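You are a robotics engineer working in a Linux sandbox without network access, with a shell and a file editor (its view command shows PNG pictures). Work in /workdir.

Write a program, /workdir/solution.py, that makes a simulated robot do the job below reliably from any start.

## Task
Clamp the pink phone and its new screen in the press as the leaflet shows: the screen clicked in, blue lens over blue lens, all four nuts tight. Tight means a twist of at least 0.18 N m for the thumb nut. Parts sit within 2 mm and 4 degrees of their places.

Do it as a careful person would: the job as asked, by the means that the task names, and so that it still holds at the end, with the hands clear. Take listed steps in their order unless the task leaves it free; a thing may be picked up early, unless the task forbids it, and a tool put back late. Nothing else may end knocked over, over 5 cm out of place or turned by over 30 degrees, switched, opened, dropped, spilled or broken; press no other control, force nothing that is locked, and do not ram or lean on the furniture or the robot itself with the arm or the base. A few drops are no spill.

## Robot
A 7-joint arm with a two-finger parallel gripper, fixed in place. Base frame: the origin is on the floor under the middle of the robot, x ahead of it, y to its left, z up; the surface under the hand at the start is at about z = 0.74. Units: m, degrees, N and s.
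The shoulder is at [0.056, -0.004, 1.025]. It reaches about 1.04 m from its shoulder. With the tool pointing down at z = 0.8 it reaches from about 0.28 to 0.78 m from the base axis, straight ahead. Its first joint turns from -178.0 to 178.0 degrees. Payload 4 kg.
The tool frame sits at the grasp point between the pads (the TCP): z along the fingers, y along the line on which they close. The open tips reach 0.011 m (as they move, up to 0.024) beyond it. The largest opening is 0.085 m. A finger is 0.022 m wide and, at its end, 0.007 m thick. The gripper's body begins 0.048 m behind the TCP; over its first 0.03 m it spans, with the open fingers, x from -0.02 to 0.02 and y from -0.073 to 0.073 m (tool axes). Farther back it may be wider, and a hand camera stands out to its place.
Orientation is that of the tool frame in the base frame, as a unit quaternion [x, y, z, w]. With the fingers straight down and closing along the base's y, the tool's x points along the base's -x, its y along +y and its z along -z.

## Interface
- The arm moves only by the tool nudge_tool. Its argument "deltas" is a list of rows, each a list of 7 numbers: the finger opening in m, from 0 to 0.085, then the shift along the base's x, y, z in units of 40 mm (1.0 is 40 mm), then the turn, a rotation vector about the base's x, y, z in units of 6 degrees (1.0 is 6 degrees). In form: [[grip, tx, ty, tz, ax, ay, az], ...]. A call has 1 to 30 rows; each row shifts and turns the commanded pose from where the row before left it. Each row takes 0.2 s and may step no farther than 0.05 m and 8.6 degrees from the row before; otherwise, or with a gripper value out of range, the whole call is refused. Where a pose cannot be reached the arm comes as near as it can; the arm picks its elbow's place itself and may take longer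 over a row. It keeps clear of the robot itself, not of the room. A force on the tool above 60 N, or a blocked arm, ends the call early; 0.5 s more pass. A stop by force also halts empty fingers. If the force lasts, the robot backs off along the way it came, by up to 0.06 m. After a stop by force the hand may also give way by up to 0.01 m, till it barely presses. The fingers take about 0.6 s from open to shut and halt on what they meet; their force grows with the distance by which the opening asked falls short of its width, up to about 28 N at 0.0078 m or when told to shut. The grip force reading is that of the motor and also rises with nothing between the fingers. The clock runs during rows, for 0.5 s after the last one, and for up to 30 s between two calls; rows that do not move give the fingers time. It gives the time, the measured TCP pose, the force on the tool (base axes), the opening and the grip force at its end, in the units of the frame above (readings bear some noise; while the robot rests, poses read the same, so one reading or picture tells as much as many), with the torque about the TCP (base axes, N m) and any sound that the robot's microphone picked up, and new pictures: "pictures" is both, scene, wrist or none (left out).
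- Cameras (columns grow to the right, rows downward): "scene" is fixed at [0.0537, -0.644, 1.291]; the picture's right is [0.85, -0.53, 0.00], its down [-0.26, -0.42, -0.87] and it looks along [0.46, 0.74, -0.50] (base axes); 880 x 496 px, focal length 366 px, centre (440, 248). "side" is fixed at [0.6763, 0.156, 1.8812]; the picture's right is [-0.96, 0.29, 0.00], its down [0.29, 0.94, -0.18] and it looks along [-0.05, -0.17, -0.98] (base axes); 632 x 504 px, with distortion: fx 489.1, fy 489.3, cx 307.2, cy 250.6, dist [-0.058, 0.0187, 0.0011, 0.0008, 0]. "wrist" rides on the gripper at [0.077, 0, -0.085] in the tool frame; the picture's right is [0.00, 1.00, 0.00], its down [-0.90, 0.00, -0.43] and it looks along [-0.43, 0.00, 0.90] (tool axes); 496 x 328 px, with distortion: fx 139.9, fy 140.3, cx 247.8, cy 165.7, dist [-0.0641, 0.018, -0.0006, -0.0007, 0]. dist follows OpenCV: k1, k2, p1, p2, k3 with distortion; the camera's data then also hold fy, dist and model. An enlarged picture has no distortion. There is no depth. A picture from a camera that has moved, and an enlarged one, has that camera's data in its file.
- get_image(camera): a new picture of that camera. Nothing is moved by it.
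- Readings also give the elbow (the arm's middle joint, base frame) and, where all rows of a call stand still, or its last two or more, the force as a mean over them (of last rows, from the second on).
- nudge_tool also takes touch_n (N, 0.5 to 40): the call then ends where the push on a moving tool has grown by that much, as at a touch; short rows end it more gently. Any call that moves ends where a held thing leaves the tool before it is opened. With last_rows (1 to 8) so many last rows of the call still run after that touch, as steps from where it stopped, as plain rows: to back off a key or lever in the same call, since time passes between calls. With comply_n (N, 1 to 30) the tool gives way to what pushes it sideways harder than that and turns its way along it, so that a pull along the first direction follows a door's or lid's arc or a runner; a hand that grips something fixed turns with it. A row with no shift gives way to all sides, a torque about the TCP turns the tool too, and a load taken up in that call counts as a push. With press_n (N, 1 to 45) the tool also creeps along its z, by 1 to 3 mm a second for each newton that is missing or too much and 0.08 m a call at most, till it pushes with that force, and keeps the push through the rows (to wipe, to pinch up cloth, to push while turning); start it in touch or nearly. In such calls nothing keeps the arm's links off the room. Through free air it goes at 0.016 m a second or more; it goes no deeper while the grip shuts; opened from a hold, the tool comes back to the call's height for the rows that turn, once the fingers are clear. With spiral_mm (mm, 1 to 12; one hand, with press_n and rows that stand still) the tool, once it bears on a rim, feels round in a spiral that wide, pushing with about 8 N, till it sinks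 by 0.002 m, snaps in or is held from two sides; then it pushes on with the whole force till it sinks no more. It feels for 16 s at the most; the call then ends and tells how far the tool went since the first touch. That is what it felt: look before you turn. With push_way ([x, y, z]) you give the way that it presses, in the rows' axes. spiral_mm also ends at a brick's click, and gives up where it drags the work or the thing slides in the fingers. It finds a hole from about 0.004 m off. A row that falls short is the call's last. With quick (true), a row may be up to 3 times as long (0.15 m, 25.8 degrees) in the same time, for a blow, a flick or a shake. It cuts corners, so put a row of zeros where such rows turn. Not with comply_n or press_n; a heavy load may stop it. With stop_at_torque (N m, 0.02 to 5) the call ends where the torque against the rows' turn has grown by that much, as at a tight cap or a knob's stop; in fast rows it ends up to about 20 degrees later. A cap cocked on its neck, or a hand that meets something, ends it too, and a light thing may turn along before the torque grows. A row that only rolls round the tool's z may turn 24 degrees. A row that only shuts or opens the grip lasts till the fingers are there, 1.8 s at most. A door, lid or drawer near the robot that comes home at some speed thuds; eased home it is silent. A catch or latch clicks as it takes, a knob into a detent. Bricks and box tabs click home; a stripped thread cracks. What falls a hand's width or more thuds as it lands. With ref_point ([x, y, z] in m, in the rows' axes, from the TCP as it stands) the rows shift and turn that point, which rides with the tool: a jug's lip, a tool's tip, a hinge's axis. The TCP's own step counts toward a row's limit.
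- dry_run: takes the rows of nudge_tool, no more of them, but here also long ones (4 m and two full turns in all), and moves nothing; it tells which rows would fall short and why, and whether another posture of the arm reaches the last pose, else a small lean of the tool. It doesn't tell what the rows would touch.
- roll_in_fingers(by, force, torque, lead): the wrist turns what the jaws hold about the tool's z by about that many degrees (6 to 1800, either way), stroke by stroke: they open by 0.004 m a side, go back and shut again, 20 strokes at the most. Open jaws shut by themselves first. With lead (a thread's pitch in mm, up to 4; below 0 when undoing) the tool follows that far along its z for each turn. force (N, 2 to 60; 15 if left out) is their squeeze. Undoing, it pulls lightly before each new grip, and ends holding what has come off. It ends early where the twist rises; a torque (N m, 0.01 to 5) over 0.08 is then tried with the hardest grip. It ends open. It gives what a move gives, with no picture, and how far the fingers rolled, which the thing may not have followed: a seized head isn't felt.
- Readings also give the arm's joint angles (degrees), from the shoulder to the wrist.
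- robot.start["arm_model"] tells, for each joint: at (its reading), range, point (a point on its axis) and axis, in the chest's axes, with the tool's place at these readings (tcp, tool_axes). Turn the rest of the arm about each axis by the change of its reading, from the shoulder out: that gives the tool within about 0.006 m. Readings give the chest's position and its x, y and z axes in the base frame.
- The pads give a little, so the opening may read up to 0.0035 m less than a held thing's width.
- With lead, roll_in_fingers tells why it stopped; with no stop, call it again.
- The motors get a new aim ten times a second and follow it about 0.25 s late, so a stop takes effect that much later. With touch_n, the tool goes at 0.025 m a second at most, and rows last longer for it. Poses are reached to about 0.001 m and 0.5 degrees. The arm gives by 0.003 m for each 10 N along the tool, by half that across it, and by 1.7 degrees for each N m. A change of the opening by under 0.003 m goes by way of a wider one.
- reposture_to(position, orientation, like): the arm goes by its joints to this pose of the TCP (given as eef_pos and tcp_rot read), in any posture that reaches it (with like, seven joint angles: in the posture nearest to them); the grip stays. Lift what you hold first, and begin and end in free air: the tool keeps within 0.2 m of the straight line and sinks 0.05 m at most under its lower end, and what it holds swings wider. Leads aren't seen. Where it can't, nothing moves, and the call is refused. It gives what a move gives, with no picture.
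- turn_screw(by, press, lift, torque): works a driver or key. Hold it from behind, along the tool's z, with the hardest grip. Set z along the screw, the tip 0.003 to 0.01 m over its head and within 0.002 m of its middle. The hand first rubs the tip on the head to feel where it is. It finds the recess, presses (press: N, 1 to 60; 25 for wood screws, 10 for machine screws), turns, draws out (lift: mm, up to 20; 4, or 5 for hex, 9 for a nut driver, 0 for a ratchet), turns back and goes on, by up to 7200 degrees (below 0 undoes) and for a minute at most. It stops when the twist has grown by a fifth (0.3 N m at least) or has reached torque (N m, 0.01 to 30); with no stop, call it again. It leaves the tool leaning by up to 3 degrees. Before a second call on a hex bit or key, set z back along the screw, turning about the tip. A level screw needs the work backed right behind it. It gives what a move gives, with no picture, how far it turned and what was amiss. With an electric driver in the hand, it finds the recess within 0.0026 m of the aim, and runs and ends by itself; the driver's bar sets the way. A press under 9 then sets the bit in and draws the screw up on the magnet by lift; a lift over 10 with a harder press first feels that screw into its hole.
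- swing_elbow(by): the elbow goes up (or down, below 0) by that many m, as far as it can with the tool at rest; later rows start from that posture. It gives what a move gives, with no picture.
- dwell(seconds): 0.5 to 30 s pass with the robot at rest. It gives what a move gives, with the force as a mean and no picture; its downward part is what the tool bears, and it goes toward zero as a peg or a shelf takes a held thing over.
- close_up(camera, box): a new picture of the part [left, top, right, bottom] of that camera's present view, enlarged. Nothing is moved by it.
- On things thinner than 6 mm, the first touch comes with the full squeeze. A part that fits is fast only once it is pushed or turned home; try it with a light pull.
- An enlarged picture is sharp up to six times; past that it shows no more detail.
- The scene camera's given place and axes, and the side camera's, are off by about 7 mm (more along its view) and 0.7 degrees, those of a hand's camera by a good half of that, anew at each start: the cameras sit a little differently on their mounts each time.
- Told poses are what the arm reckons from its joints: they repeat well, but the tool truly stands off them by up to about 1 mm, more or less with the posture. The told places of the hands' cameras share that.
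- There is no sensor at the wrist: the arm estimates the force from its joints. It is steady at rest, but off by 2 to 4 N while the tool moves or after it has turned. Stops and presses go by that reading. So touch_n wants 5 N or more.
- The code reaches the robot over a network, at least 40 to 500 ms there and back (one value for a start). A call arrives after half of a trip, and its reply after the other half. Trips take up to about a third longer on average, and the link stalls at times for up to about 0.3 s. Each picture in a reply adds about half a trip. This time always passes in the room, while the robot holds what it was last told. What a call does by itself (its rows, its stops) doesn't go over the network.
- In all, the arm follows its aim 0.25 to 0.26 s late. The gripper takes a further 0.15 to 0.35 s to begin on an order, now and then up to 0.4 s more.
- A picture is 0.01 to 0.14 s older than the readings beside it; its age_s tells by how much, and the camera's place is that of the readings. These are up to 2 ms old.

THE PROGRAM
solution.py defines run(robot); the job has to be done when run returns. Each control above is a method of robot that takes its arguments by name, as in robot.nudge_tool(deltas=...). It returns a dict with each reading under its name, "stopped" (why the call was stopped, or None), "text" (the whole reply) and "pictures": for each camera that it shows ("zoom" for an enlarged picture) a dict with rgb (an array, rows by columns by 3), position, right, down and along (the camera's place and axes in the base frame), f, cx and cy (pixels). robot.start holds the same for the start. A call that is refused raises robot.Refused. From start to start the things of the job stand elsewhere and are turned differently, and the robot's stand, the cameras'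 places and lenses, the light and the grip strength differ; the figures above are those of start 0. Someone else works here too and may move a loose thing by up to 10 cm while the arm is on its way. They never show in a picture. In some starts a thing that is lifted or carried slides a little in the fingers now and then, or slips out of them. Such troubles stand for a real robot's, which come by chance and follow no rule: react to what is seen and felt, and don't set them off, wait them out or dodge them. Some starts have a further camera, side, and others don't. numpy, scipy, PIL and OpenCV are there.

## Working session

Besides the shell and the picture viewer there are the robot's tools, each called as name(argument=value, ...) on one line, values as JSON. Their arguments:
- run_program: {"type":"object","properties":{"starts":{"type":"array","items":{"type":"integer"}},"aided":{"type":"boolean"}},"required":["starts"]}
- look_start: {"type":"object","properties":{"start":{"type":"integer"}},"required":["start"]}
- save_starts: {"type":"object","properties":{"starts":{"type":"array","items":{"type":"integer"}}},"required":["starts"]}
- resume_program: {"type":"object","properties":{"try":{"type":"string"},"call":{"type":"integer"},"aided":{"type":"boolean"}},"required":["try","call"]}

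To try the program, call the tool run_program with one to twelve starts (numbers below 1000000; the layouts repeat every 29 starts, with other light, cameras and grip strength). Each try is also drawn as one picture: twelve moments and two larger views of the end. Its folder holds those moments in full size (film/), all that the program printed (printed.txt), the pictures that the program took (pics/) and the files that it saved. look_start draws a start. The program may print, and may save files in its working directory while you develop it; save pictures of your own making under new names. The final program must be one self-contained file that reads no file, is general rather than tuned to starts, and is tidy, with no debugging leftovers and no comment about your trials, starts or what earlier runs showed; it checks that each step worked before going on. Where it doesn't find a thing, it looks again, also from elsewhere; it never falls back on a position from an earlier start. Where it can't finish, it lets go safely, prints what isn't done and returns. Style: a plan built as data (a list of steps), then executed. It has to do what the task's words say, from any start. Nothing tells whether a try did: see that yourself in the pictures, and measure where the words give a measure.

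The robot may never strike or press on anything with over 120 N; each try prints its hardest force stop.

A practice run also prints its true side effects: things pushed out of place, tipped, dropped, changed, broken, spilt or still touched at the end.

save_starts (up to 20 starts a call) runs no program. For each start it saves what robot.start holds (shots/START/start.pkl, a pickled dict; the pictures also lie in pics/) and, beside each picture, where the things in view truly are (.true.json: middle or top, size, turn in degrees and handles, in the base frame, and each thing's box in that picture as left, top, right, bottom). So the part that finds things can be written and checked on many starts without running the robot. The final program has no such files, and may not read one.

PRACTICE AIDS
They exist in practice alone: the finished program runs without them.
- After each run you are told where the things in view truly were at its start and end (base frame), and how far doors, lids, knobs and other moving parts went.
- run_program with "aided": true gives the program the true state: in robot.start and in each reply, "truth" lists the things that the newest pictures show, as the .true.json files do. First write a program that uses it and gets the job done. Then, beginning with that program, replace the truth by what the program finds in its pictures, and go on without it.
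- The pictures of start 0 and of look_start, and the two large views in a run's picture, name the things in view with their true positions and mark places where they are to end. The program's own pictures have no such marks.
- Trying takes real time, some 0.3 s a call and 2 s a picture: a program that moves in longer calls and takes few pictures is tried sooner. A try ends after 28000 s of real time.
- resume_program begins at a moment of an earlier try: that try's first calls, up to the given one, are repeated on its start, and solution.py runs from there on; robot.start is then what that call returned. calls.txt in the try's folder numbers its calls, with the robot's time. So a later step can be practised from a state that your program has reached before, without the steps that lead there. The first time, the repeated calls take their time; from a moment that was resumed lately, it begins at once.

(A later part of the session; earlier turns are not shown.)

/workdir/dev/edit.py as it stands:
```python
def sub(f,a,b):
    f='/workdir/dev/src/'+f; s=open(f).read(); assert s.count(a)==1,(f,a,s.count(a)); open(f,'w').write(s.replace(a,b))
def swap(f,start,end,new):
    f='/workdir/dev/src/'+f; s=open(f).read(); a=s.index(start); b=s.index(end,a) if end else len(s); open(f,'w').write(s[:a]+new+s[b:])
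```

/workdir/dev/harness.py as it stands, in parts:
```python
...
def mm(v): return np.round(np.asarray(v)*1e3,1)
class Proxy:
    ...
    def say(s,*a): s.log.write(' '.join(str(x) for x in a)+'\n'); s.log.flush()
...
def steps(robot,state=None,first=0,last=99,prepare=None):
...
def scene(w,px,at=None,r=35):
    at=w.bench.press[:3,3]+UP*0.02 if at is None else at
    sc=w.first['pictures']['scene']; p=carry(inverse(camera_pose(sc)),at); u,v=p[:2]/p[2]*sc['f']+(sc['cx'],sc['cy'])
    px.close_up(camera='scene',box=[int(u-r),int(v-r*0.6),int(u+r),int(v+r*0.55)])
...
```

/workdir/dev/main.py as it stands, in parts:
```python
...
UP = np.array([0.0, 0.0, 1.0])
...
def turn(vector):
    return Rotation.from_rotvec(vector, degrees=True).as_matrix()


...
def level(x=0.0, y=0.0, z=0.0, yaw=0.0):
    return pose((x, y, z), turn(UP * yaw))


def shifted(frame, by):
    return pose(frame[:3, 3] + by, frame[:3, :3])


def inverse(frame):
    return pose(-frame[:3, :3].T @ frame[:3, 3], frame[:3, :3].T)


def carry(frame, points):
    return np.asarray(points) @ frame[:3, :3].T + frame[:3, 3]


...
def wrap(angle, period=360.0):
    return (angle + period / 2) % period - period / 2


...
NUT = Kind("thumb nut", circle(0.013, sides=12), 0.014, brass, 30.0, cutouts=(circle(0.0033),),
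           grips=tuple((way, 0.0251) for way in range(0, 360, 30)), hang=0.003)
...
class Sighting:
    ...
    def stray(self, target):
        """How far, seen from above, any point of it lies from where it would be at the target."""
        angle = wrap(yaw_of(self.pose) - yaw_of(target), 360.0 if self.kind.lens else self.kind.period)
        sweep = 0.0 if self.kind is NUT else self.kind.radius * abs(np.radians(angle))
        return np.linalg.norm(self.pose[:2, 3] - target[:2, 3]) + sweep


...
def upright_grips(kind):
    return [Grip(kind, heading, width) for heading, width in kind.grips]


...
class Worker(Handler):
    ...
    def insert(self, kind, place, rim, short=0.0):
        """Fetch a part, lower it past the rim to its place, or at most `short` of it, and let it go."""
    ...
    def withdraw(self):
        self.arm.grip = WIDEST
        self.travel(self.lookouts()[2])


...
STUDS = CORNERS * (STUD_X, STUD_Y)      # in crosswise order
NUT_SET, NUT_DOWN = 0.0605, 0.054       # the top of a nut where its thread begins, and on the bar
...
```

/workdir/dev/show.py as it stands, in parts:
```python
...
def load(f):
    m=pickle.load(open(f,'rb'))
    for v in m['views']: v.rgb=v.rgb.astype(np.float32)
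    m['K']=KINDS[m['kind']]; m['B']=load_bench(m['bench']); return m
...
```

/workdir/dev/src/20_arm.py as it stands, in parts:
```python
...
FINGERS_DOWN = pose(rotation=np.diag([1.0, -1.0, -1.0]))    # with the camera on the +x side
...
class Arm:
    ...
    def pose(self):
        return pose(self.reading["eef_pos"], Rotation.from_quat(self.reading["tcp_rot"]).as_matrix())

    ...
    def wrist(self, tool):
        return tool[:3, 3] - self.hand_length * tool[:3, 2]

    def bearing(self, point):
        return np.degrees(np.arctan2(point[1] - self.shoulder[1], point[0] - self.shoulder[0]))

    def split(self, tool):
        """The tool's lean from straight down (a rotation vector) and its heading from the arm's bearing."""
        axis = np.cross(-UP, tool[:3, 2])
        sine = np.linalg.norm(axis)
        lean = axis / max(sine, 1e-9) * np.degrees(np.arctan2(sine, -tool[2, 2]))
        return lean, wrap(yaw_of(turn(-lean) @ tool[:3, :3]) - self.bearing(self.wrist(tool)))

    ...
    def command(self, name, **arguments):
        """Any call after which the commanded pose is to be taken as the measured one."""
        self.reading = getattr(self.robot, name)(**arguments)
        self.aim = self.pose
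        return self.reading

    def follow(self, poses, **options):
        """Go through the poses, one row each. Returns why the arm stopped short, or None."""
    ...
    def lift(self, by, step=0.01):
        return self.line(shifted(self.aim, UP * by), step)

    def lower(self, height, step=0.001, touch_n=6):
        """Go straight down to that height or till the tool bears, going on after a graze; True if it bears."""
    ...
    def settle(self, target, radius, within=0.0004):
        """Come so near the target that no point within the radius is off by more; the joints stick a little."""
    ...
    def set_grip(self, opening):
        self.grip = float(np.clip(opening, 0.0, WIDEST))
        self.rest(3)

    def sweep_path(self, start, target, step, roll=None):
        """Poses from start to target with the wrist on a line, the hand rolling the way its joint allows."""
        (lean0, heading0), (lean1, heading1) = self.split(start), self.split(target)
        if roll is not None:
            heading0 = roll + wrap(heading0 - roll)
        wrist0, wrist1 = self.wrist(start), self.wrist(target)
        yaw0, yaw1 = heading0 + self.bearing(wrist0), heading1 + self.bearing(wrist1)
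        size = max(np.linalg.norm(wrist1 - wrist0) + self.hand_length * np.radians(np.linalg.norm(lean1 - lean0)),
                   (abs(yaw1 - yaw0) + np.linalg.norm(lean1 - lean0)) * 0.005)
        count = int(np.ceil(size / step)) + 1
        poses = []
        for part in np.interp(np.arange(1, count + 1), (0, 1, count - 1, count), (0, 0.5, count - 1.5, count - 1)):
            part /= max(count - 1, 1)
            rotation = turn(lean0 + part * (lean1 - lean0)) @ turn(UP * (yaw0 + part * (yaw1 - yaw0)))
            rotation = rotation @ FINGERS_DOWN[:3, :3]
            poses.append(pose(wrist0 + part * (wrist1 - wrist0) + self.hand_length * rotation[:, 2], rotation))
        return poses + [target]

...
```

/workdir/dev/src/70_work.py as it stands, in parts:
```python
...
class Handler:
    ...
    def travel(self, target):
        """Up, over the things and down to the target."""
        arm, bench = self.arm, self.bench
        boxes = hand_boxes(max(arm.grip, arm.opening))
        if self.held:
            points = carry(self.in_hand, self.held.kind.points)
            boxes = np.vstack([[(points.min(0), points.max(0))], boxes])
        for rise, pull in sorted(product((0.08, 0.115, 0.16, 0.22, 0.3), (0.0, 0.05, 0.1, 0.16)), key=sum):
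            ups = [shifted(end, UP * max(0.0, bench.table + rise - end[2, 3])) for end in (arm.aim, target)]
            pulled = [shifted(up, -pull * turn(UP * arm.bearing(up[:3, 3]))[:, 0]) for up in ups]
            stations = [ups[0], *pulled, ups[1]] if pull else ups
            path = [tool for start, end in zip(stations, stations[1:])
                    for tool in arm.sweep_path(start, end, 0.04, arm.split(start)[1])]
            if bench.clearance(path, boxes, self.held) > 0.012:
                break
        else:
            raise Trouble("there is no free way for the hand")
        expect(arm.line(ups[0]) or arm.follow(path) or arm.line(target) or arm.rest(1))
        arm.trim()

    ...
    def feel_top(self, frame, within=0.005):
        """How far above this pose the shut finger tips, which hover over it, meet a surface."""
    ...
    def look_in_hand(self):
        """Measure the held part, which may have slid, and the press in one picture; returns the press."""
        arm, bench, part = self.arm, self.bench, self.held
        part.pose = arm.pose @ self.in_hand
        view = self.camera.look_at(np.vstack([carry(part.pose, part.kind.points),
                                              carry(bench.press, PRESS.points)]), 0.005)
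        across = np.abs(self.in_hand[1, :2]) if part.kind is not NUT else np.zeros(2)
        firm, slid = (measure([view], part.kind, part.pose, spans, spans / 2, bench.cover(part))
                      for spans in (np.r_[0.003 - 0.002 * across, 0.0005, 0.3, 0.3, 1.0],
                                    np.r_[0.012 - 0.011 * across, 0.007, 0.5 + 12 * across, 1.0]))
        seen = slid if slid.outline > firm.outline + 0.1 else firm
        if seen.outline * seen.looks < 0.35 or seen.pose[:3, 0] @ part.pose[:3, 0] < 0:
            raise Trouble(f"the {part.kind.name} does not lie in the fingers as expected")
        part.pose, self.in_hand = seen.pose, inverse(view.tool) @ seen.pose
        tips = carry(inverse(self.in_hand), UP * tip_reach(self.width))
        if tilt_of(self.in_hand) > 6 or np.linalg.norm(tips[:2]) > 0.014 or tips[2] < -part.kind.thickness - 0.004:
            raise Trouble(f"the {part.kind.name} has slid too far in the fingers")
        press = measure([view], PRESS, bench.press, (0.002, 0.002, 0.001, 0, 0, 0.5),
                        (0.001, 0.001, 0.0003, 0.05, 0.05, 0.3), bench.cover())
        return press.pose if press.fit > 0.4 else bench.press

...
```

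View /tmp/a.png

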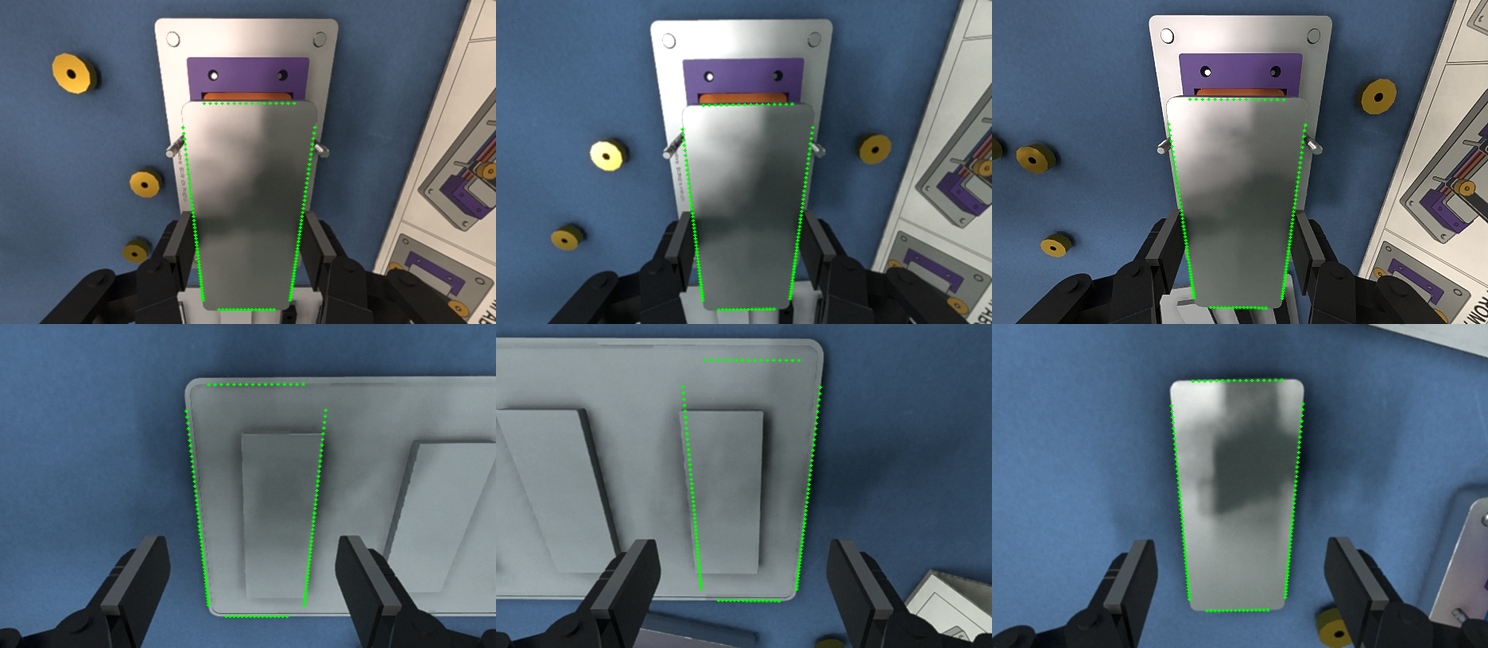

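```bash
cd /workdir; awk '/^== 3/{f=1} /^== 4/{f=0} f' runs/021_start0/trace.txt | grep -v "^     <" | sed 's/ j=\[[^]]*\]//' | cut -c1-170 | grep -v "close_up" | head -170
```

```text
== 3 lay in the bed
 > pick <silicone bed [477.8 146.2 756.2] yaw 106.1 tilt 0.0 q 0.96*1.00> <grip h0 l0.0 t0.0 a0.0>
114 nudge delta=1 t=193.5 p=[0.6396,0.0489,0.8189] F=[1.3,0.6,-1.9] w=0.0737  
115 nudge delta=16 t=197.3 p=[0.4772,0.1463,0.8197] F=[3.2,-0.8,-4.5] w=0.0737  
116 nudge delta=1 t=198.1 p=[0.4776,0.1461,0.7998] F=[1.9,-0.2,0.3] w=0.0737  
117 nudge delta=1 t=198.9 p=[0.4775,0.1462,0.8001] F=[1.7,-0.2,-1.9] w=0.0737  
   m018 remeasure silicone bed fit=1.00 all=1.00 looks=1.00 d=[-0.4 -0.1  0.6] r=[0.  0.  0.2] true-seen=[-0.1  0.2  0.3] tilt 0
119 nudge delta=1 t=200.0 p=[0.4772,0.1456,0.7963] F=[1.2,0.8,-2.1] w=0.0737  
120 nudge delta=7 touch=10 t=202.0 p=[0.4778,0.1459,0.7701] F=[0.4,-0.6,-0.7] w=0.0737  
121 nudge delta=1 touch=10 t=202.8 p=[0.4779,0.1459,0.7705] F=[0.9,-1.2,-1.5] w=0.0737  
122 nudge delta=3 t=204.4 p=[0.4782,0.1458,0.7707] F=[1.2,0.8,0.0] w=0.0591  
123 nudge delta=4 t=205.8 p=[0.4773,0.1456,0.8006] F=[-0.3,-0.7,-2.0] w=0.0591  
 < pick True
124 nudge delta=3 t=207.1 p=[0.4779,0.1461,0.8548] F=[-1.0,-1.3,-0.3] w=0.0591  
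125 nudge delta=27 t=213.3 p=[0.6402,-0.0289,0.8552] F=[-1.4,0.5,-0.3] w=0.0497 row 27: the held thing left the tool 
!! lay in the bed: the arm stopped short (stopped in row 27: the held thing left the tool; the commanded pose is now the measured one)
 > recover
126 nudge delta=1 t=214.1 p=[0.6402,-0.0288,0.8554] F=[-1.3,0.4,0.0] w=0.0497  
 > let_go
127 nudge delta=3 t=215.7 p=[0.6402,-0.0288,0.8554] F=[-1.4,0.6,0.8] w=0.0608  
128 nudge delta=4 t=217.1 p=[0.6397,-0.029,0.8903] F=[-0.3,0.5,-0.4] w=0.0608  
129 nudge delta=1 t=218.4 p=[0.6404,-0.0287,0.891] F=[-1.2,0.6,-0.1] w=0.0853  
130 nudge delta=22 t=223.4 p=[0.4559,-0.3367,0.9964] F=[-0.8,-1.9,2.5] w=0.0853  
131 nudge delta=1 t=224.2 p=[0.456,-0.3369,0.9969] F=[0.1,-0.2,1.6] w=0.0853  
132 nudge delta=1 t=225.0 p=[0.456,-0.3368,0.9968] F=[0.6,0.1,1.7] w=0.0853  
133 nudge delta=3 t=226.2 p=[0.456,-0.3368,0.9968] F=[0.6,-1.0,1.3] w=0.0853  
134 nudge delta=1 t=227.1 p=[0.456,-0.3368,0.9968] F=[0.6,-0.8,0.9] w=0.0853  
136 nudge delta=7 t=229.3 p=[0.5476,-0.1808,0.9969] F=[-3.2,0.4,-0.3] w=0.0853  
137 nudge delta=1 t=230.2 p=[0.5476,-0.181,0.997] F=[-3.0,-0.7,0.2] w=0.0853  
139 nudge delta=7 t=232.4 p=[0.5801,-0.0036,0.9963] F=[-1.9,-0.3,0.6] w=0.0853  
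140 nudge delta=1 t=233.3 p=[0.5803,-0.0035,0.9972] F=[-1.3,0.6,0.9] w=0.0853  
142 nudge delta=7 t=235.5 p=[0.5508,0.175,0.9974] F=[0.2,-2.1,2.3] w=0.0853  
143 nudge delta=1 t=236.3 p=[0.5508,0.1746,0.9975] F=[-0.2,0.4,0.7] w=0.0853  
145 nudge delta=7 t=238.5 p=[0.4614,0.3319,0.9971] F=[-0.3,0.0,-0.7] w=0.0853  
146 nudge delta=1 t=239.3 p=[0.4615,0.3316,0.9972] F=[-2.2,-0.6,0.4] w=0.0853  
   stock1 cpu 23 missing []
148 nudge delta=1 t=263.4 p=[0.4615,0.3316,0.9972] F=[-2.4,-1.5,0.3] w=0.0732  
149 nudge delta=30 t=270.0 p=[0.6385,-0.0227,0.8227] F=[-1.7,0.7,1.6] w=0.0732  
150 nudge delta=2 t=271.0 p=[0.6414,-0.0292,0.8203] F=[0.4,-1.4,-1.2] w=0.0732  
151 nudge delta=1 t=271.9 p=[0.6405,-0.0284,0.8138] F=[0.3,-0.1,0.5] w=0.0732  
152 nudge delta=1 t=272.7 p=[0.6405,-0.0285,0.8142] F=[0.6,-0.5,0.7] w=0.0732  
 > seen_at <silicone bed [645.9 -29.7 779.4] yaw 91.6 tilt 1.7 q 0.95*1.00> [[639.8 -29.5 759.8] -89.9]
   m019 remeasure silicone bed fit=0.58 all=0.62 looks=0.77 d=[-0.2  0.3 -0.5] r=[-0.2  0.6 -0.3] true-seen=[ 2.5 -0.1 -6. ] tilt 27
 < seen_at False
 > pick <silicone bed [645.9 -29.7 779.4] yaw 91.6 tilt 1.7 q 0.95*1.00> <grip h180 l0.0 t0.0 a0.0>
154 nudge delta=1 t=273.7 p=[0.6413,-0.0286,0.8197] F=[-1.6,0.1,0.9] w=0.0732  
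155 nudge delta=3 t=275.0 p=[0.6475,-0.0298,0.8242] F=[-0.7,-0.1,-1.0] w=0.0732  
156 nudge delta=1 t=275.8 p=[0.6475,-0.0296,0.8244] F=[-1.6,0.0,-1.9] w=0.0732  
157 nudge delta=1 t=276.6 p=[0.6475,-0.0296,0.8244] F=[-1.2,0.2,-1.8] w=0.0732  
   m020 remeasure silicone bed fit=0.57 all=0.58 looks=0.74 d=[-1.6 -7.7 -0.2] r=[-0.   0.  -0.7] true-seen=[-5.5  1.1 -6. ] tilt 27
159 nudge delta=3 t=278.1 p=[0.612,-0.0275,0.8597] F=[1.0,0.3,0.5] w=0.0732  
160 nudge delta=1 t=278.9 p=[0.6124,-0.0275,0.8594] F=[-1.7,0.2,0.6] w=0.0732  
   m021 remeasure silicone bed fit=0.66 all=0.70 looks=1.00 d=[-0.  -0.5 -1. ] r=[-0.   0.1 -0.2] true-seen=[ 1.7 -0.3 -5.4] tilt 27
   m022 remeasure silicone bed fit=0.68 all=0.71 looks=1.00 d=[ 0.3 -0.4 -0.9] r=[-0.4  0.6 -0.4] true-seen=[ 1.8 -0.6 -5.5] tilt 27
   m023 remeasure silicone bed fit=0.27 all=0.71 looks=1.00 d=[ 0.4 -5.3 -1.3] r=[ 0.   0.1 -0.7] true-seen=[-3.  -0.9  6. ] tilt 27
   m024 remeasure silicone bed fit=0.00 all=0.96 looks=1.00 d=[ 5.4 -2.2 -1.1] r=[-18.9   1.4  -0.3] true-seen=[-0.8 -5.7  5.5] tilt 27
   m025 remeasure silicone bed fit=0.35 all=0.57 looks=0.75 d=[-11.3   3.   -2.9] r=[ 0.   0.  -0.2] true-seen=[  4.9  11.  -14.4] tilt 27
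   m026 remeasure silicone bed fit=0.62 all=0.65 looks=0.76 d=[-0.4  2.1 -7. ] r=[-3.1  3.8 -1.2] true-seen=[  4.3   0.2 -10.4] tilt 27
162 nudge delta=3 t=281.0 p=[0.6465,-0.0294,0.8179] F=[-0.9,-1.9,2.0] w=0.0732  
163 nudge delta=7 touch=10 t=283.0 p=[0.6463,-0.0288,0.792] F=[0.7,1.6,1.9] w=0.0732  
164 nudge delta=1 touch=10 t=283.8 p=[0.6465,-0.0289,0.7924] F=[0.9,0.2,-0.3] w=0.0732  
165 nudge delta=3 t=285.5 p=[0.6465,-0.0289,0.7924] F=[1.0,0.3,-0.7] w=0.0505  
!! lay in the bed: the silicone bed is not in the fingers
 > recover
166 nudge delta=1 t=286.3 p=[0.6465,-0.0289,0.7924] F=[0.8,-0.7,-0.5] w=0.0505  
 > let_go
167 nudge delta=3 t=287.9 p=[0.6465,-0.0289,0.7924] F=[0.0,-0.7,0.2] w=0.0613  
168 nudge delta=4 t=289.4 p=[0.6465,-0.0289,0.8276] F=[-2.1,-0.4,-3.3] w=0.0613  
169 nudge delta=1 t=290.6 p=[0.6464,-0.0291,0.8272] F=[-1.9,-0.7,-2.5] w=0.0853  
170 nudge delta=20 t=295.2 p=[0.4217,-0.5512,1.0165] F=[0.4,0.1,-3.1] w=0.0853  
171 nudge delta=1 t=296.0 p=[0.4219,-0.5509,1.0165] F=[-0.5,0.4,-2.9] w=0.0853  
172 nudge delta=1 t=296.8 p=[0.4219,-0.5509,1.0165] F=[0.2,0.4,-2.9] w=0.0853  
173 nudge delta=3 t=298.1 p=[0.4226,-0.5517,1.0165] F=[-1.7,-0.2,-0.8] w=0.0853  
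174 nudge delta=1 t=298.9 p=[0.4225,-0.5516,1.0165] F=[-1.1,-0.9,-1.0] w=0.0853  
176 nudge delta=8 t=301.4 p=[0.5895,-0.3935,1.0165] F=[0.1,-1.5,-2.5] w=0.0853  
177 nudge delta=1 t=302.2 p=[0.5892,-0.3937,1.0168] F=[-2.8,-1.1,-0.9] w=0.0853  
179 nudge delta=8 t=304.6 p=[0.6923,-0.1894,1.016] F=[1.0,-2.4,-3.5] w=0.0853  
180 nudge delta=1 t=305.4 p=[0.692,-0.1897,1.0165] F=[-0.4,-2.0,-2.5] w=0.0853  
182 nudge delta=8 t=307.8 p=[0.7181,0.038,1.0162] F=[-0.7,-0.7,-2.2] w=0.0853  
183 nudge delta=1 t=308.6 p=[0.718,0.0377,1.0166] F=[-0.1,-0.8,-1.6] w=0.0853  
185 nudge delta=8 t=311.0 p=[0.6646,0.2612,1.0164] F=[-1.6,-0.5,-0.3] w=0.0853  
186 nudge delta=1 t=311.8 p=[0.6646,0.2608,1.0166] F=[-1.6,-0.2,-0.8] w=0.0853  
   stock2 cpu 19 missing []
 > pick <silicone bed [649.1 -21.1 781.1] yaw 92.5 tilt 12.1 q 0.94*1.00> <grip h0 l0.0 t0.0 a0.0>
188 nudge delta=1 t=332.7 p=[0.6646,0.2608,1.0165] F=[-1.3,-1.3,-0.3] w=0.0732  
189 nudge delta=11 t=335.6 p=[0.6465,-0.0195,0.8248] F=[-1.3,0.3,-2.9] w=0.0732  
190 nudge delta=1 t=336.4 p=[0.6468,-0.0192,0.8251] F=[-0.5,0.4,-2.5] w=0.0732  
191 nudge delta=1 t=337.2 p=[0.6467,-0.0191,0.825] F=[-1.1,-0.2,-2.6] w=0.0732  
   m027 remeasure silicone bed fit=0.63 all=0.64 looks=0.80 d=[ 8.2  1.5 -0.8] r=[ 0.  -0.  -0.8] true-seen=[ -3.8 -17.3  -6.8] tilt 25
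193 nudge delta=3 t=338.7 p=[0.6124,-0.0182,0.8609] F=[0.2,-1.1,-2.1] w=0.0732  
194 nudge delta=1 t=339.7 p=[0.6127,-0.0181,0.8604] F=[-0.6,-1.0,-1.5] w=0.0732  
   m028 remeasure silicone bed fit=0.42 all=0.62 looks=0.92 d=[10.5  7.8 -2. ] r=[ 0.  -0.  -6.8] true-seen=[  2.5 -18.9  -4.5] tilt 25
   m029 remeasure silicone bed fit=0.69 all=0.74 looks=1.00 d=[-7.2  7.3 -6. ] r=[ 7.3 -7.6 -3.9] true-seen=[ 1.1 -1.2 -3.6] tilt 25
   m030 remeasure silicone bed fit=0.53 all=0.57 looks=1.00 d=[-6.   5.6 -1.5] r=[ 0.  -0.  -3.2] true-seen=[-0.4 -2.9  2.9] tilt 25
   m031 remeasure silicone bed fit=0.40 all=1.00 looks=1.00 d=[-9.1  7.4 -0.1] r=[-17.9  -9.   -5.1] true-seen=[ 0.6 -0.5  1. ] tilt 25
   m032 remeasure silicone bed fit=0.32 all=0.37 looks=0.28 d=[-6.  13.4 -1.4] r=[ 0. -0. -5.] true-seen=[  7.3  -2.4 -18.2] tilt 25
   m033 remeasure silicone bed fit=0.70 all=0.75 looks=1.00 d=[-3.6 11.2 -8.6] r=[  5.7 -12.1  -2.4] true-seen=[  4.7  -4.3 -11. ] tilt 25
 < pick False
 > pick <silicone bed [639.2 -26.8 783. ] yaw 91.0 tilt 2.6 q 0.94*1.00> <grip h180 l0.0 t0.0 a0.0>
196 nudge delta=1 t=341.3 p=[0.6127,-0.0181,0.8605] F=[-0.2,-0.5,-0.7] w=0.0732  
197 nudge delta=27 t=347.3 p=[0.6392,-0.0279,0.8274] F=[-1.1,0.0,-1.1] w=0.0732  
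198 nudge delta=1 t=348.1 p=[0.6392,-0.0279,0.8276] F=[-0.6,-1.4,-1.0] w=0.0732  
199 nudge delta=1 t=348.9 p=[0.6392,-0.0279,0.8275] F=[-0.5,-0.9,-0.5] w=0.0732  
   m034 remeasure silicone bed fit=0.44 all=0.55 looks=0.61 d=[-10.5  -9.4  -0.6] r=[ 0.  -0.1 -1.2] true-seen=[ -4.9   6.  -10.2] tilt 25
201 nudge delta=3 t=350.4 p=[0.604,-0.0261,0.8641] F=[-2.3,-1.3,-2.8] w=0.0732  
202 nudge delta=1 t=351.2 p=[0.6045,-0.0263,0.8629] F=[0.6,-1.0,-0.4] w=0.0732  
   m035 remeasure silicone bed fit=0.36 all=0.62 looks=1.00 d=[-4.8 -1.4 -3.2] r=[-0.1  0.2 -0.4] true-seen=[ 3.2  0.4 -7.6] tilt 25
   m036 remeasure silicone bed fit=0.74 all=0.78 looks=1.00 d=[-3.1 -1.  -2.1] r=[-0.1  4.  -1.5] true-seen=[ 3.6 -1.1 -8.8] tilt 25
   m037 remeasure silicone bed fit=0.40 all=0.59 looks=1.00 d=[-7.9 -4.5  0.9] r=[-0.   0.1 -0. ] true-seen=[ 0.1  3.6 -0.7] tilt 25
   m038 remeasure silicone bed fit=0.20 all=1.00 looks=1.00 d=[-1.3 -3.6 -2.4] r=[-21.2   2.   -0.5] true-seen=[-0.1 -3.1  2.1] tilt 25
   m039 remeasure silicone bed fit=0.47 all=0.52 looks=0.57 d=[-4.4  2.2 -1.4] r=[ 0.   0.1 -0.3] true-seen=[  6.8   0.1 -20.4] tilt 25
   m040 remeasure silicone bed fit=0.29 all=0.65 looks=1.00 d=[-4.6 -0.9 -9. ] r=[ 7.2  4.7 -2. ] true-seen=[  4.    0.1 -12.9] tilt 25
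204 nudge delta=3 t=353.2 p=[0.6408,-0.0295,0.8208] F=[-1.6,-0.6,-1.0] w=0.0732  
205 nudge delta=7 touch=10 t=355.2 p=[0.6403,-0.0296,0.7952] F=[-0.4,-0.4,2.6] w=0.0732  
206 nudge delta=1 touch=10 t=356.1 p=[0.6403,-0.0296,0.7953] F=[0.4,-1.6,-1.2] w=0.0732  
207 nudge delta=3 t=357.7 p=[0.6403,-0.0297,0.7953] F=[1.7,-0.6,-0.9] w=0.0505  
!! lay in the bed: the silicone bed is not in the fingers
 > recover
208 nudge delta=1 t=358.5 p=[0.6403,-0.0297,0.7954] F=[0.6,-2.0,-0.3] w=0.0505  
 > let_go
209 nudge delta=3 t=360.1 p=[0.6403,-0.0296,0.7954] F=[0.7,-2.3,0.7] w=0.0613  
210 nudge delta=4 t=361.6 p=[0.6406,-0.03,0.8305] F=[0.6,-2.4,-2.7] w=0.0613  
211 nudge delta=1 t=363.0 p=[0.6407,-0.0301,0.8306] F=[-0.7,-3.5,-4.2] w=0.0853  
212 nudge delta=21 t=367.9 p=[0.3776,-0.3453,1.0964] F=[1.6,0.9,-2.1] w=0.0853  
213 nudge delta=1 t=368.7 p=[0.3778,-0.3451,1.0961] F=[1.9,-2.4,-1.7] w=0.0853  
214 nudge delta=1 t=369.5 p=[0.3778,-0.3451,1.0962] F=[1.8,-3.2,-0.7] w=0.0853  
215 nudge delta=3 t=370.7 p=[0.3786,-0.3458,1.096] F=[2.2,-2.5,-0.3] w=0.0853  
216 nudge delta=1 t=371.5 p=[0.3786,-0.3457,1.0961] F=[1.9,-2.2,0.3] w=0.0853  
218 nudge delta=7 t=373.8 p=[0.4777,-0.2162,1.0965] F=[1.1,-1.1,-2.5] w=0.0853  
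219 nudge delta=1 t=374.6 p=[0.4775,-0.2163,1.0967] F=[1.3,-0.7,-2.1] w=0.0853  
221 nudge delta=7 t=376.8 p=[0.5261,-0.0601,1.0968] F=[0.0,-1.4,-2.4] w=0.0853  
222 nudge delta=1 t=377.6 p=[0.5261,-0.0601,1.0968] F=[-1.1,-1.8,-1.7] w=0.0853  
224 nudge delta=7 t=379.8 p=[0.5191,0.1028,1.0965] F=[-0.2,-4.2,0.2] w=0.0853  
225 nudge delta=1 t=380.7 p=[0.519,0.1027,1.0967] F=[-0.2,-2.0,-1.0] w=0.0853  
227 nudge delta=7 t=382.9 p=[0.4556,0.2542,1.0966] F=[0.7,-2.9,-2.5] w=0.0853  
228 nudge delta=1 t=383.7 p=[0.4558,0.2539,1.0967] F=[0.6,-1.5,-1.7] w=0.0853  
   stock3 cpu 28 missing []
230 nudge delta=1 t=412.8 p=[0.4558,0.2539,1.0966] F=[2.7,-1.2,-1.4] w=0.0732  
231 nudge delta=30 t=419.6 p=[0.6388,-0.0301,0.8193] F=[1.7,-3.0,0.2] w=0.0732  
232 nudge delta=1 t=420.4 p=[0.6386,-0.0304,0.8198] F=[2.0,-3.1,-2.4] w=0.0732  
233 nudge delta=1 t=421.2 p=[0.6384,-0.0301,0.8137] F=[0.2,-1.5,-1.6] w=0.0732  
234 nudge delta=1 t=422.0 p=[0.6382,-0.0303,0.8133] F=[-0.5,-1.5,-1.8] w=0.0732  
 > seen_at <silicone bed [637.9 -28.3 767.8] yaw 91.7 tilt 5.5 q 1.00*1.00> [[639.8 -29.5 759.8] -89.9]
   m041 remeasure silicone bed fit=0.18 all=0.57 looks=0.68 d=[-4.4 -1.5 -0.5] r=[ 0.1 -0.  -0.8] true-seen=[ 1.7  1.4 -6.9] tilt 0
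 < seen_at False
 > pick <silicone bed [637.9 -28.3 767.8] yaw 91.7 tilt 5.5 q 1.00*1.00> <grip h180 l0.0 t0.0 a0.0>
236 nudge delta=1 t=423.1 p=[0.6384,-0.0304,0.8198] F=[0.8,-0.9,-0.7] w=0.0732  
237 nudge delta=4 t=424.5 p=[0.6385,-0.0298,0.8192] F=[2.0,-2.6,-1.7] w=0.0732  
238 nudge delta=1 t=425.3 p=[0.6381,-0.0296,0.8129] F=[0.8,-2.2,-0.9] w=0.0732  
239 nudge delta=1 t=426.1 p=[0.6381,-0.0296,0.8132] F=[1.6,-2.0,-1.0] w=0.0732  
   m042 remeasure silicone bed fit=0.45 all=0.69 looks=0.66 d=[-4.2 -5.1 -0.3] r=[ 0.   0.  -2.6] true-seen=[-1.9  1.1 -6.9] tilt 0
241 nudge delta=3 t=427.5 p=[0.6032,-0.0281,0.8483] F=[1.1,-0.4,-1.5] w=0.0732  
242 nudge delta=1 t=428.4 p=[0.6034,-0.0282,0.8477] F=[1.5,-1.3,-0.7] w=0.0732  
   m043 remeasure silicone bed fit=0.69 all=0.76 looks=1.00 d=[-5.4 -2.8 -4.5] r=[ 0.  -0.  -0.8] true-seen=[ 0.7  2.  -2.8] tilt 0
   m044 remeasure silicone bed fit=1.00 all=1.00 looks=1.00 d=[-2.7 -3.3 -7.8] r=[-3.5  3.7 -1.8] true-seen=[ 0.3 -0.7  0.3] tilt 0
   m045 remeasure silicone bed fit=0.72 all=0.74 looks=1.00 d=[-5.1 -3.2  2.4] r=[-0.1  0.1 -1. ] true-seen=[-0.2  2.3  1.4] tilt 0
   m046 remeasure silicone bed fit=1.00 all=1.00 looks=1.00 d=[-1.9 -2.6  3.1] r=[-3.5  3.7 -1.8] true-seen=[ 0.3 -0.7  0.4] tilt 0
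   m047 remeasure silicone bed fit=0.62 all=0.64 looks=0.36 d=[-4.   0.1 -2.4] r=[-0.  0. -1.] true-seen=[  3.5   1.  -16.1] tilt 0
   m048 remeasure silicone bed fit=0.52 all=0.73 looks=0.91 d=[-3.3 -4.  -9.9] r=[11.3  3.8 -2.5] true-seen=[ 0.4 -0.2 -8.6] tilt 0
 < pick False
 > pick <silicone bed [640.8 -30.3 759.6] yaw 90.0 tilt 0.4 q 1.00*1.00> <grip h180 l0.0 t0.0 a0.0>
244 nudge delta=1 t=429.9 p=[0.6034,-0.0282,0.8477] F=[0.4,-1.3,-2.1] w=0.0732  
245 nudge delta=4 t=431.3 p=[0.6402,-0.031,0.8193] F=[0.8,-0.7,-1.8] w=0.0732  
246 nudge delta=1 t=432.2 p=[0.6406,-0.0302,0.804] F=[-0.8,-1.2,-1.2] w=0.0732  
247 nudge delta=1 t=433.0 p=[0.6406,-0.0303,0.8044] F=[-0.5,-1.5,0.4] w=0.0732  
   m049 remeasure silicone bed fit=1.00 all=1.00 looks=1.00 d=[-0.2  0.1 -0. ] r=[-0. -0.  0.] true-seen=[ 0.4 -0.5  0.4] tilt 0
249 nudge delta=1 t=434.0 p=[0.6403,-0.031,0.7988] F=[1.1,0.2,-0.2] w=0.0732  
250 nudge delta=7 touch=10 t=436.0 p=[0.6407,-0.031,0.7731] F=[-0.1,-1.5,0.5] w=0.0732  
251 nudge delta=1 touch=10 t=436.9 p=[0.6406,-0.0311,0.7737] F=[-2.0,-0.6,-0.2] w=0.0732  
252 nudge delta=3 t=439.4 p=[0.6406,-0.0311,0.774] F=[-2.2,1.1,0.1] w=0.0591  
```

```bash
cd /workdir/dev; cat edit.py; cat > /tmp/e.py <<'EOF'
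import sys; sys.path.insert(0,'/workdir/dev')
from edit import *
swap('20_arm.py','    def sweep_path(','XXXX_END','') if False else None
s=open('src/20_arm.py').read()
i=s.index('    def sweep_path(')
s=s[:i]+'''    def sweep_path(self, stations, step=0.04):
        """Poses through the stations with the wrist on straight lines, the hand rolling the way its joint allows."""
        poses, roll = [], self.reading["joint angles"][6]
        for start, target in zip(stations, stations[1:]):
            (lean0, heading0), (lean1, heading1) = self.split(start), self.split(target)
            heading0 = roll + wrap(heading0 - roll)
            roll = heading0 + wrap(heading1 - heading0) if np.allclose(start[:3, :3], target[:3, :3]) else heading1
            wrist0, wrist1 = self.wrist(start), self.wrist(target)
            yaw0, yaw1 = heading0 + self.bearing(wrist0), roll + self.bearing(wrist1)
            tipping = np.linalg.norm(lean1 - lean0)
            size = max(np.linalg.norm(wrist1 - wrist0) + self.hand_length * np.radians(tipping),
                       (abs(yaw1 - yaw0) + tipping) * 0.005)
            count = max(1, int(np.ceil(size / step)))
            for part in (np.arange(count) + 0.5) / count:
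                rotation = turn(lean0 + part * (lean1 - lean0)) @ turn(UP * (yaw0 + part * (yaw1 - yaw0)))
                rotation = rotation @ FINGERS_DOWN[:3, :3]
                poses.append(pose(wrist0 + part * (wrist1 - wrist0) + self.hand_length * rotation[:, 2], rotation))
            poses.append(target)
        return poses

    def sweep(self, target):
        return self.follow(self.sweep_path([self.aim, target]))
'''
open('src/20_arm.py','w').write(s)
sub('70_work.py','''            stations = [ups[0], *pulled, ups[1]] if pull else ups
            path = [tool for start, end in zip(stations, stations[1:])
                    for tool in arm.sweep_path(start, end, 0.04, arm.split(start)[1])]
''','''            path = arm.sweep_path([ups[0], *pulled, ups[1]] if pull else ups)
''')
sub('70_work.py','if seen.outline * seen.looks < 0.35 or','if seen.outline * (part.kind.plain or seen.looks) < 0.35 or')
EOF
python /tmp/e.py; ./build.sh
cat > /workdir/solution.py <<'EOF'
import sys
sys.path.insert(0,'/workdir/dev')
from harness import *
def truth(w,px,names=('thumb nut','cross bar','pressure plate','white phone screen','pink phone body')):
    scene(w,px,r=45)
    ts=px.truth if isinstance(px.truth,list) else (px.truth or {}).get('things',[])
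    out=[]
    for t in ts:
        if t['name'] in names:
            c=carry(inverse(w.bench.press),np.array(t['centre']))
            out.append(f"{t['name'].split()[-1]}{mm(c).tolist()} y{t.get('turn',t.get('yaw'))} t{t['tilt']}")
    px.say('   TRUTH',' '.join(out))
def visit(w,px,k,by,torque,feel=False):
    arm,bench=w.arm,w.bench
    target=bench.press@level(*STUDS[k],NUT_DOWN)
    nut=min((p for p in bench.seated if p.kind is NUT),key=lambda p:p.stray(target))
    grip=upright_grips(NUT)[0]
    tool=level(*target[:2,3],nut.pose[2,3],arm.bearing(target[:3,3])+60)@grip.hold
    arm.grip=grip.opening
    w.travel(shifted(tool,UP*0.02))
    if arm.lower(tool[2,3],0.003,10) or arm.settle(tool,0.0,0.0008): px.say('!! met something')
    r=arm.command('roll_in_fingers',by=by,lead=1.0,torque=torque)
    arm.set_grip(grip.opening); arm.lift(0.03); arm.aim=arm.pose
    nut.pose=shifted(nut.pose,-UP*r['fingers rolled']/360*0.001)
    if feel: nut.pose=shifted(target,UP*w.feel_top(target,0.008))
    px.say(f"   VISIT nut {k} by {by} tq {torque}: rolled {r['fingers rolled']} {r['stopped']} h={mm(nut.pose[2,3]-target[2,3])} heard {arm.heard}"); arm.heard=''
    truth(w,px)
    return r,nut.pose[2,3]-target[2,3]
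def run(robot):
    w,px=steps(robot,last=13)
    if sum(p.kind is NUT for p in w.bench.seated)<4: return
    truth(w,px); px.say(str(px.truth)[:600])
    v=int(abs(robot.start['pictures']['scene']['position'][0])*1e4)%4
    print('variant',v); px.say('== variant',v)
    for k in range(4):
        h=0.0052
        for _ in range(5):
            r,h=visit(w,px,k,int(min(720,(h-0.0007)*360000)),0.08,True)
            if h<0.0011: break
    step,tq={0:(120,0.08),1:(720,0.08),2:(180,0.3),3:(720,0.3)}[v]
    todo=[0,1,2,3]
    for _ in range(9):
        for k in list(todo):
            r,h=visit(w,px,k,step,tq)
            if r['stopped']: todo.remove(k)
    for rnd in range(2):
        for k in range(4): visit(w,px,k,90,0.3,rnd==1)
    w.withdraw(); truth(w,px)
EOF
cd /workdir; python -c "
import pickle,glob
for f in sorted(glob.glob('shots/*/start.pkl')):
    s=pickle.load(open(f,'rb')); print(f,int(abs(s['pictures']['scene']['position'][0])*1e4)%4,end='; ')
"
```

```text
def sub(f,a,b):
    f='/workdir/dev/src/'+f; s=open(f).read(); assert s.count(a)==1,(f,a,s.count(a)); open(f,'w').write(s.replace(a,b))
def swap(f,start,end,new):
    f='/workdir/dev/src/'+f; s=open(f).read(); a=s.index(start); b=s.index(end,a) if end else len(s); open(f,'w').write(s[:a]+new+s[b:])
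shots/0/start.pkl 1; shots/1/start.pkl 1; shots/10/start.pkl 2; shots/11/start.pkl 0; shots/12/start.pkl 1; shots/13/start.pkl 0; shots/14/start.pkl 1; shots/2/start.pkl 0; shots/3/start.pkl 3; shots/4/start.pkl 1; shots/5/start.pkl 0; shots/6/start.pkl 0; shots/7/start.pkl 0; shots/8/start.pkl 3; shots/9/start.pkl 0; 
```

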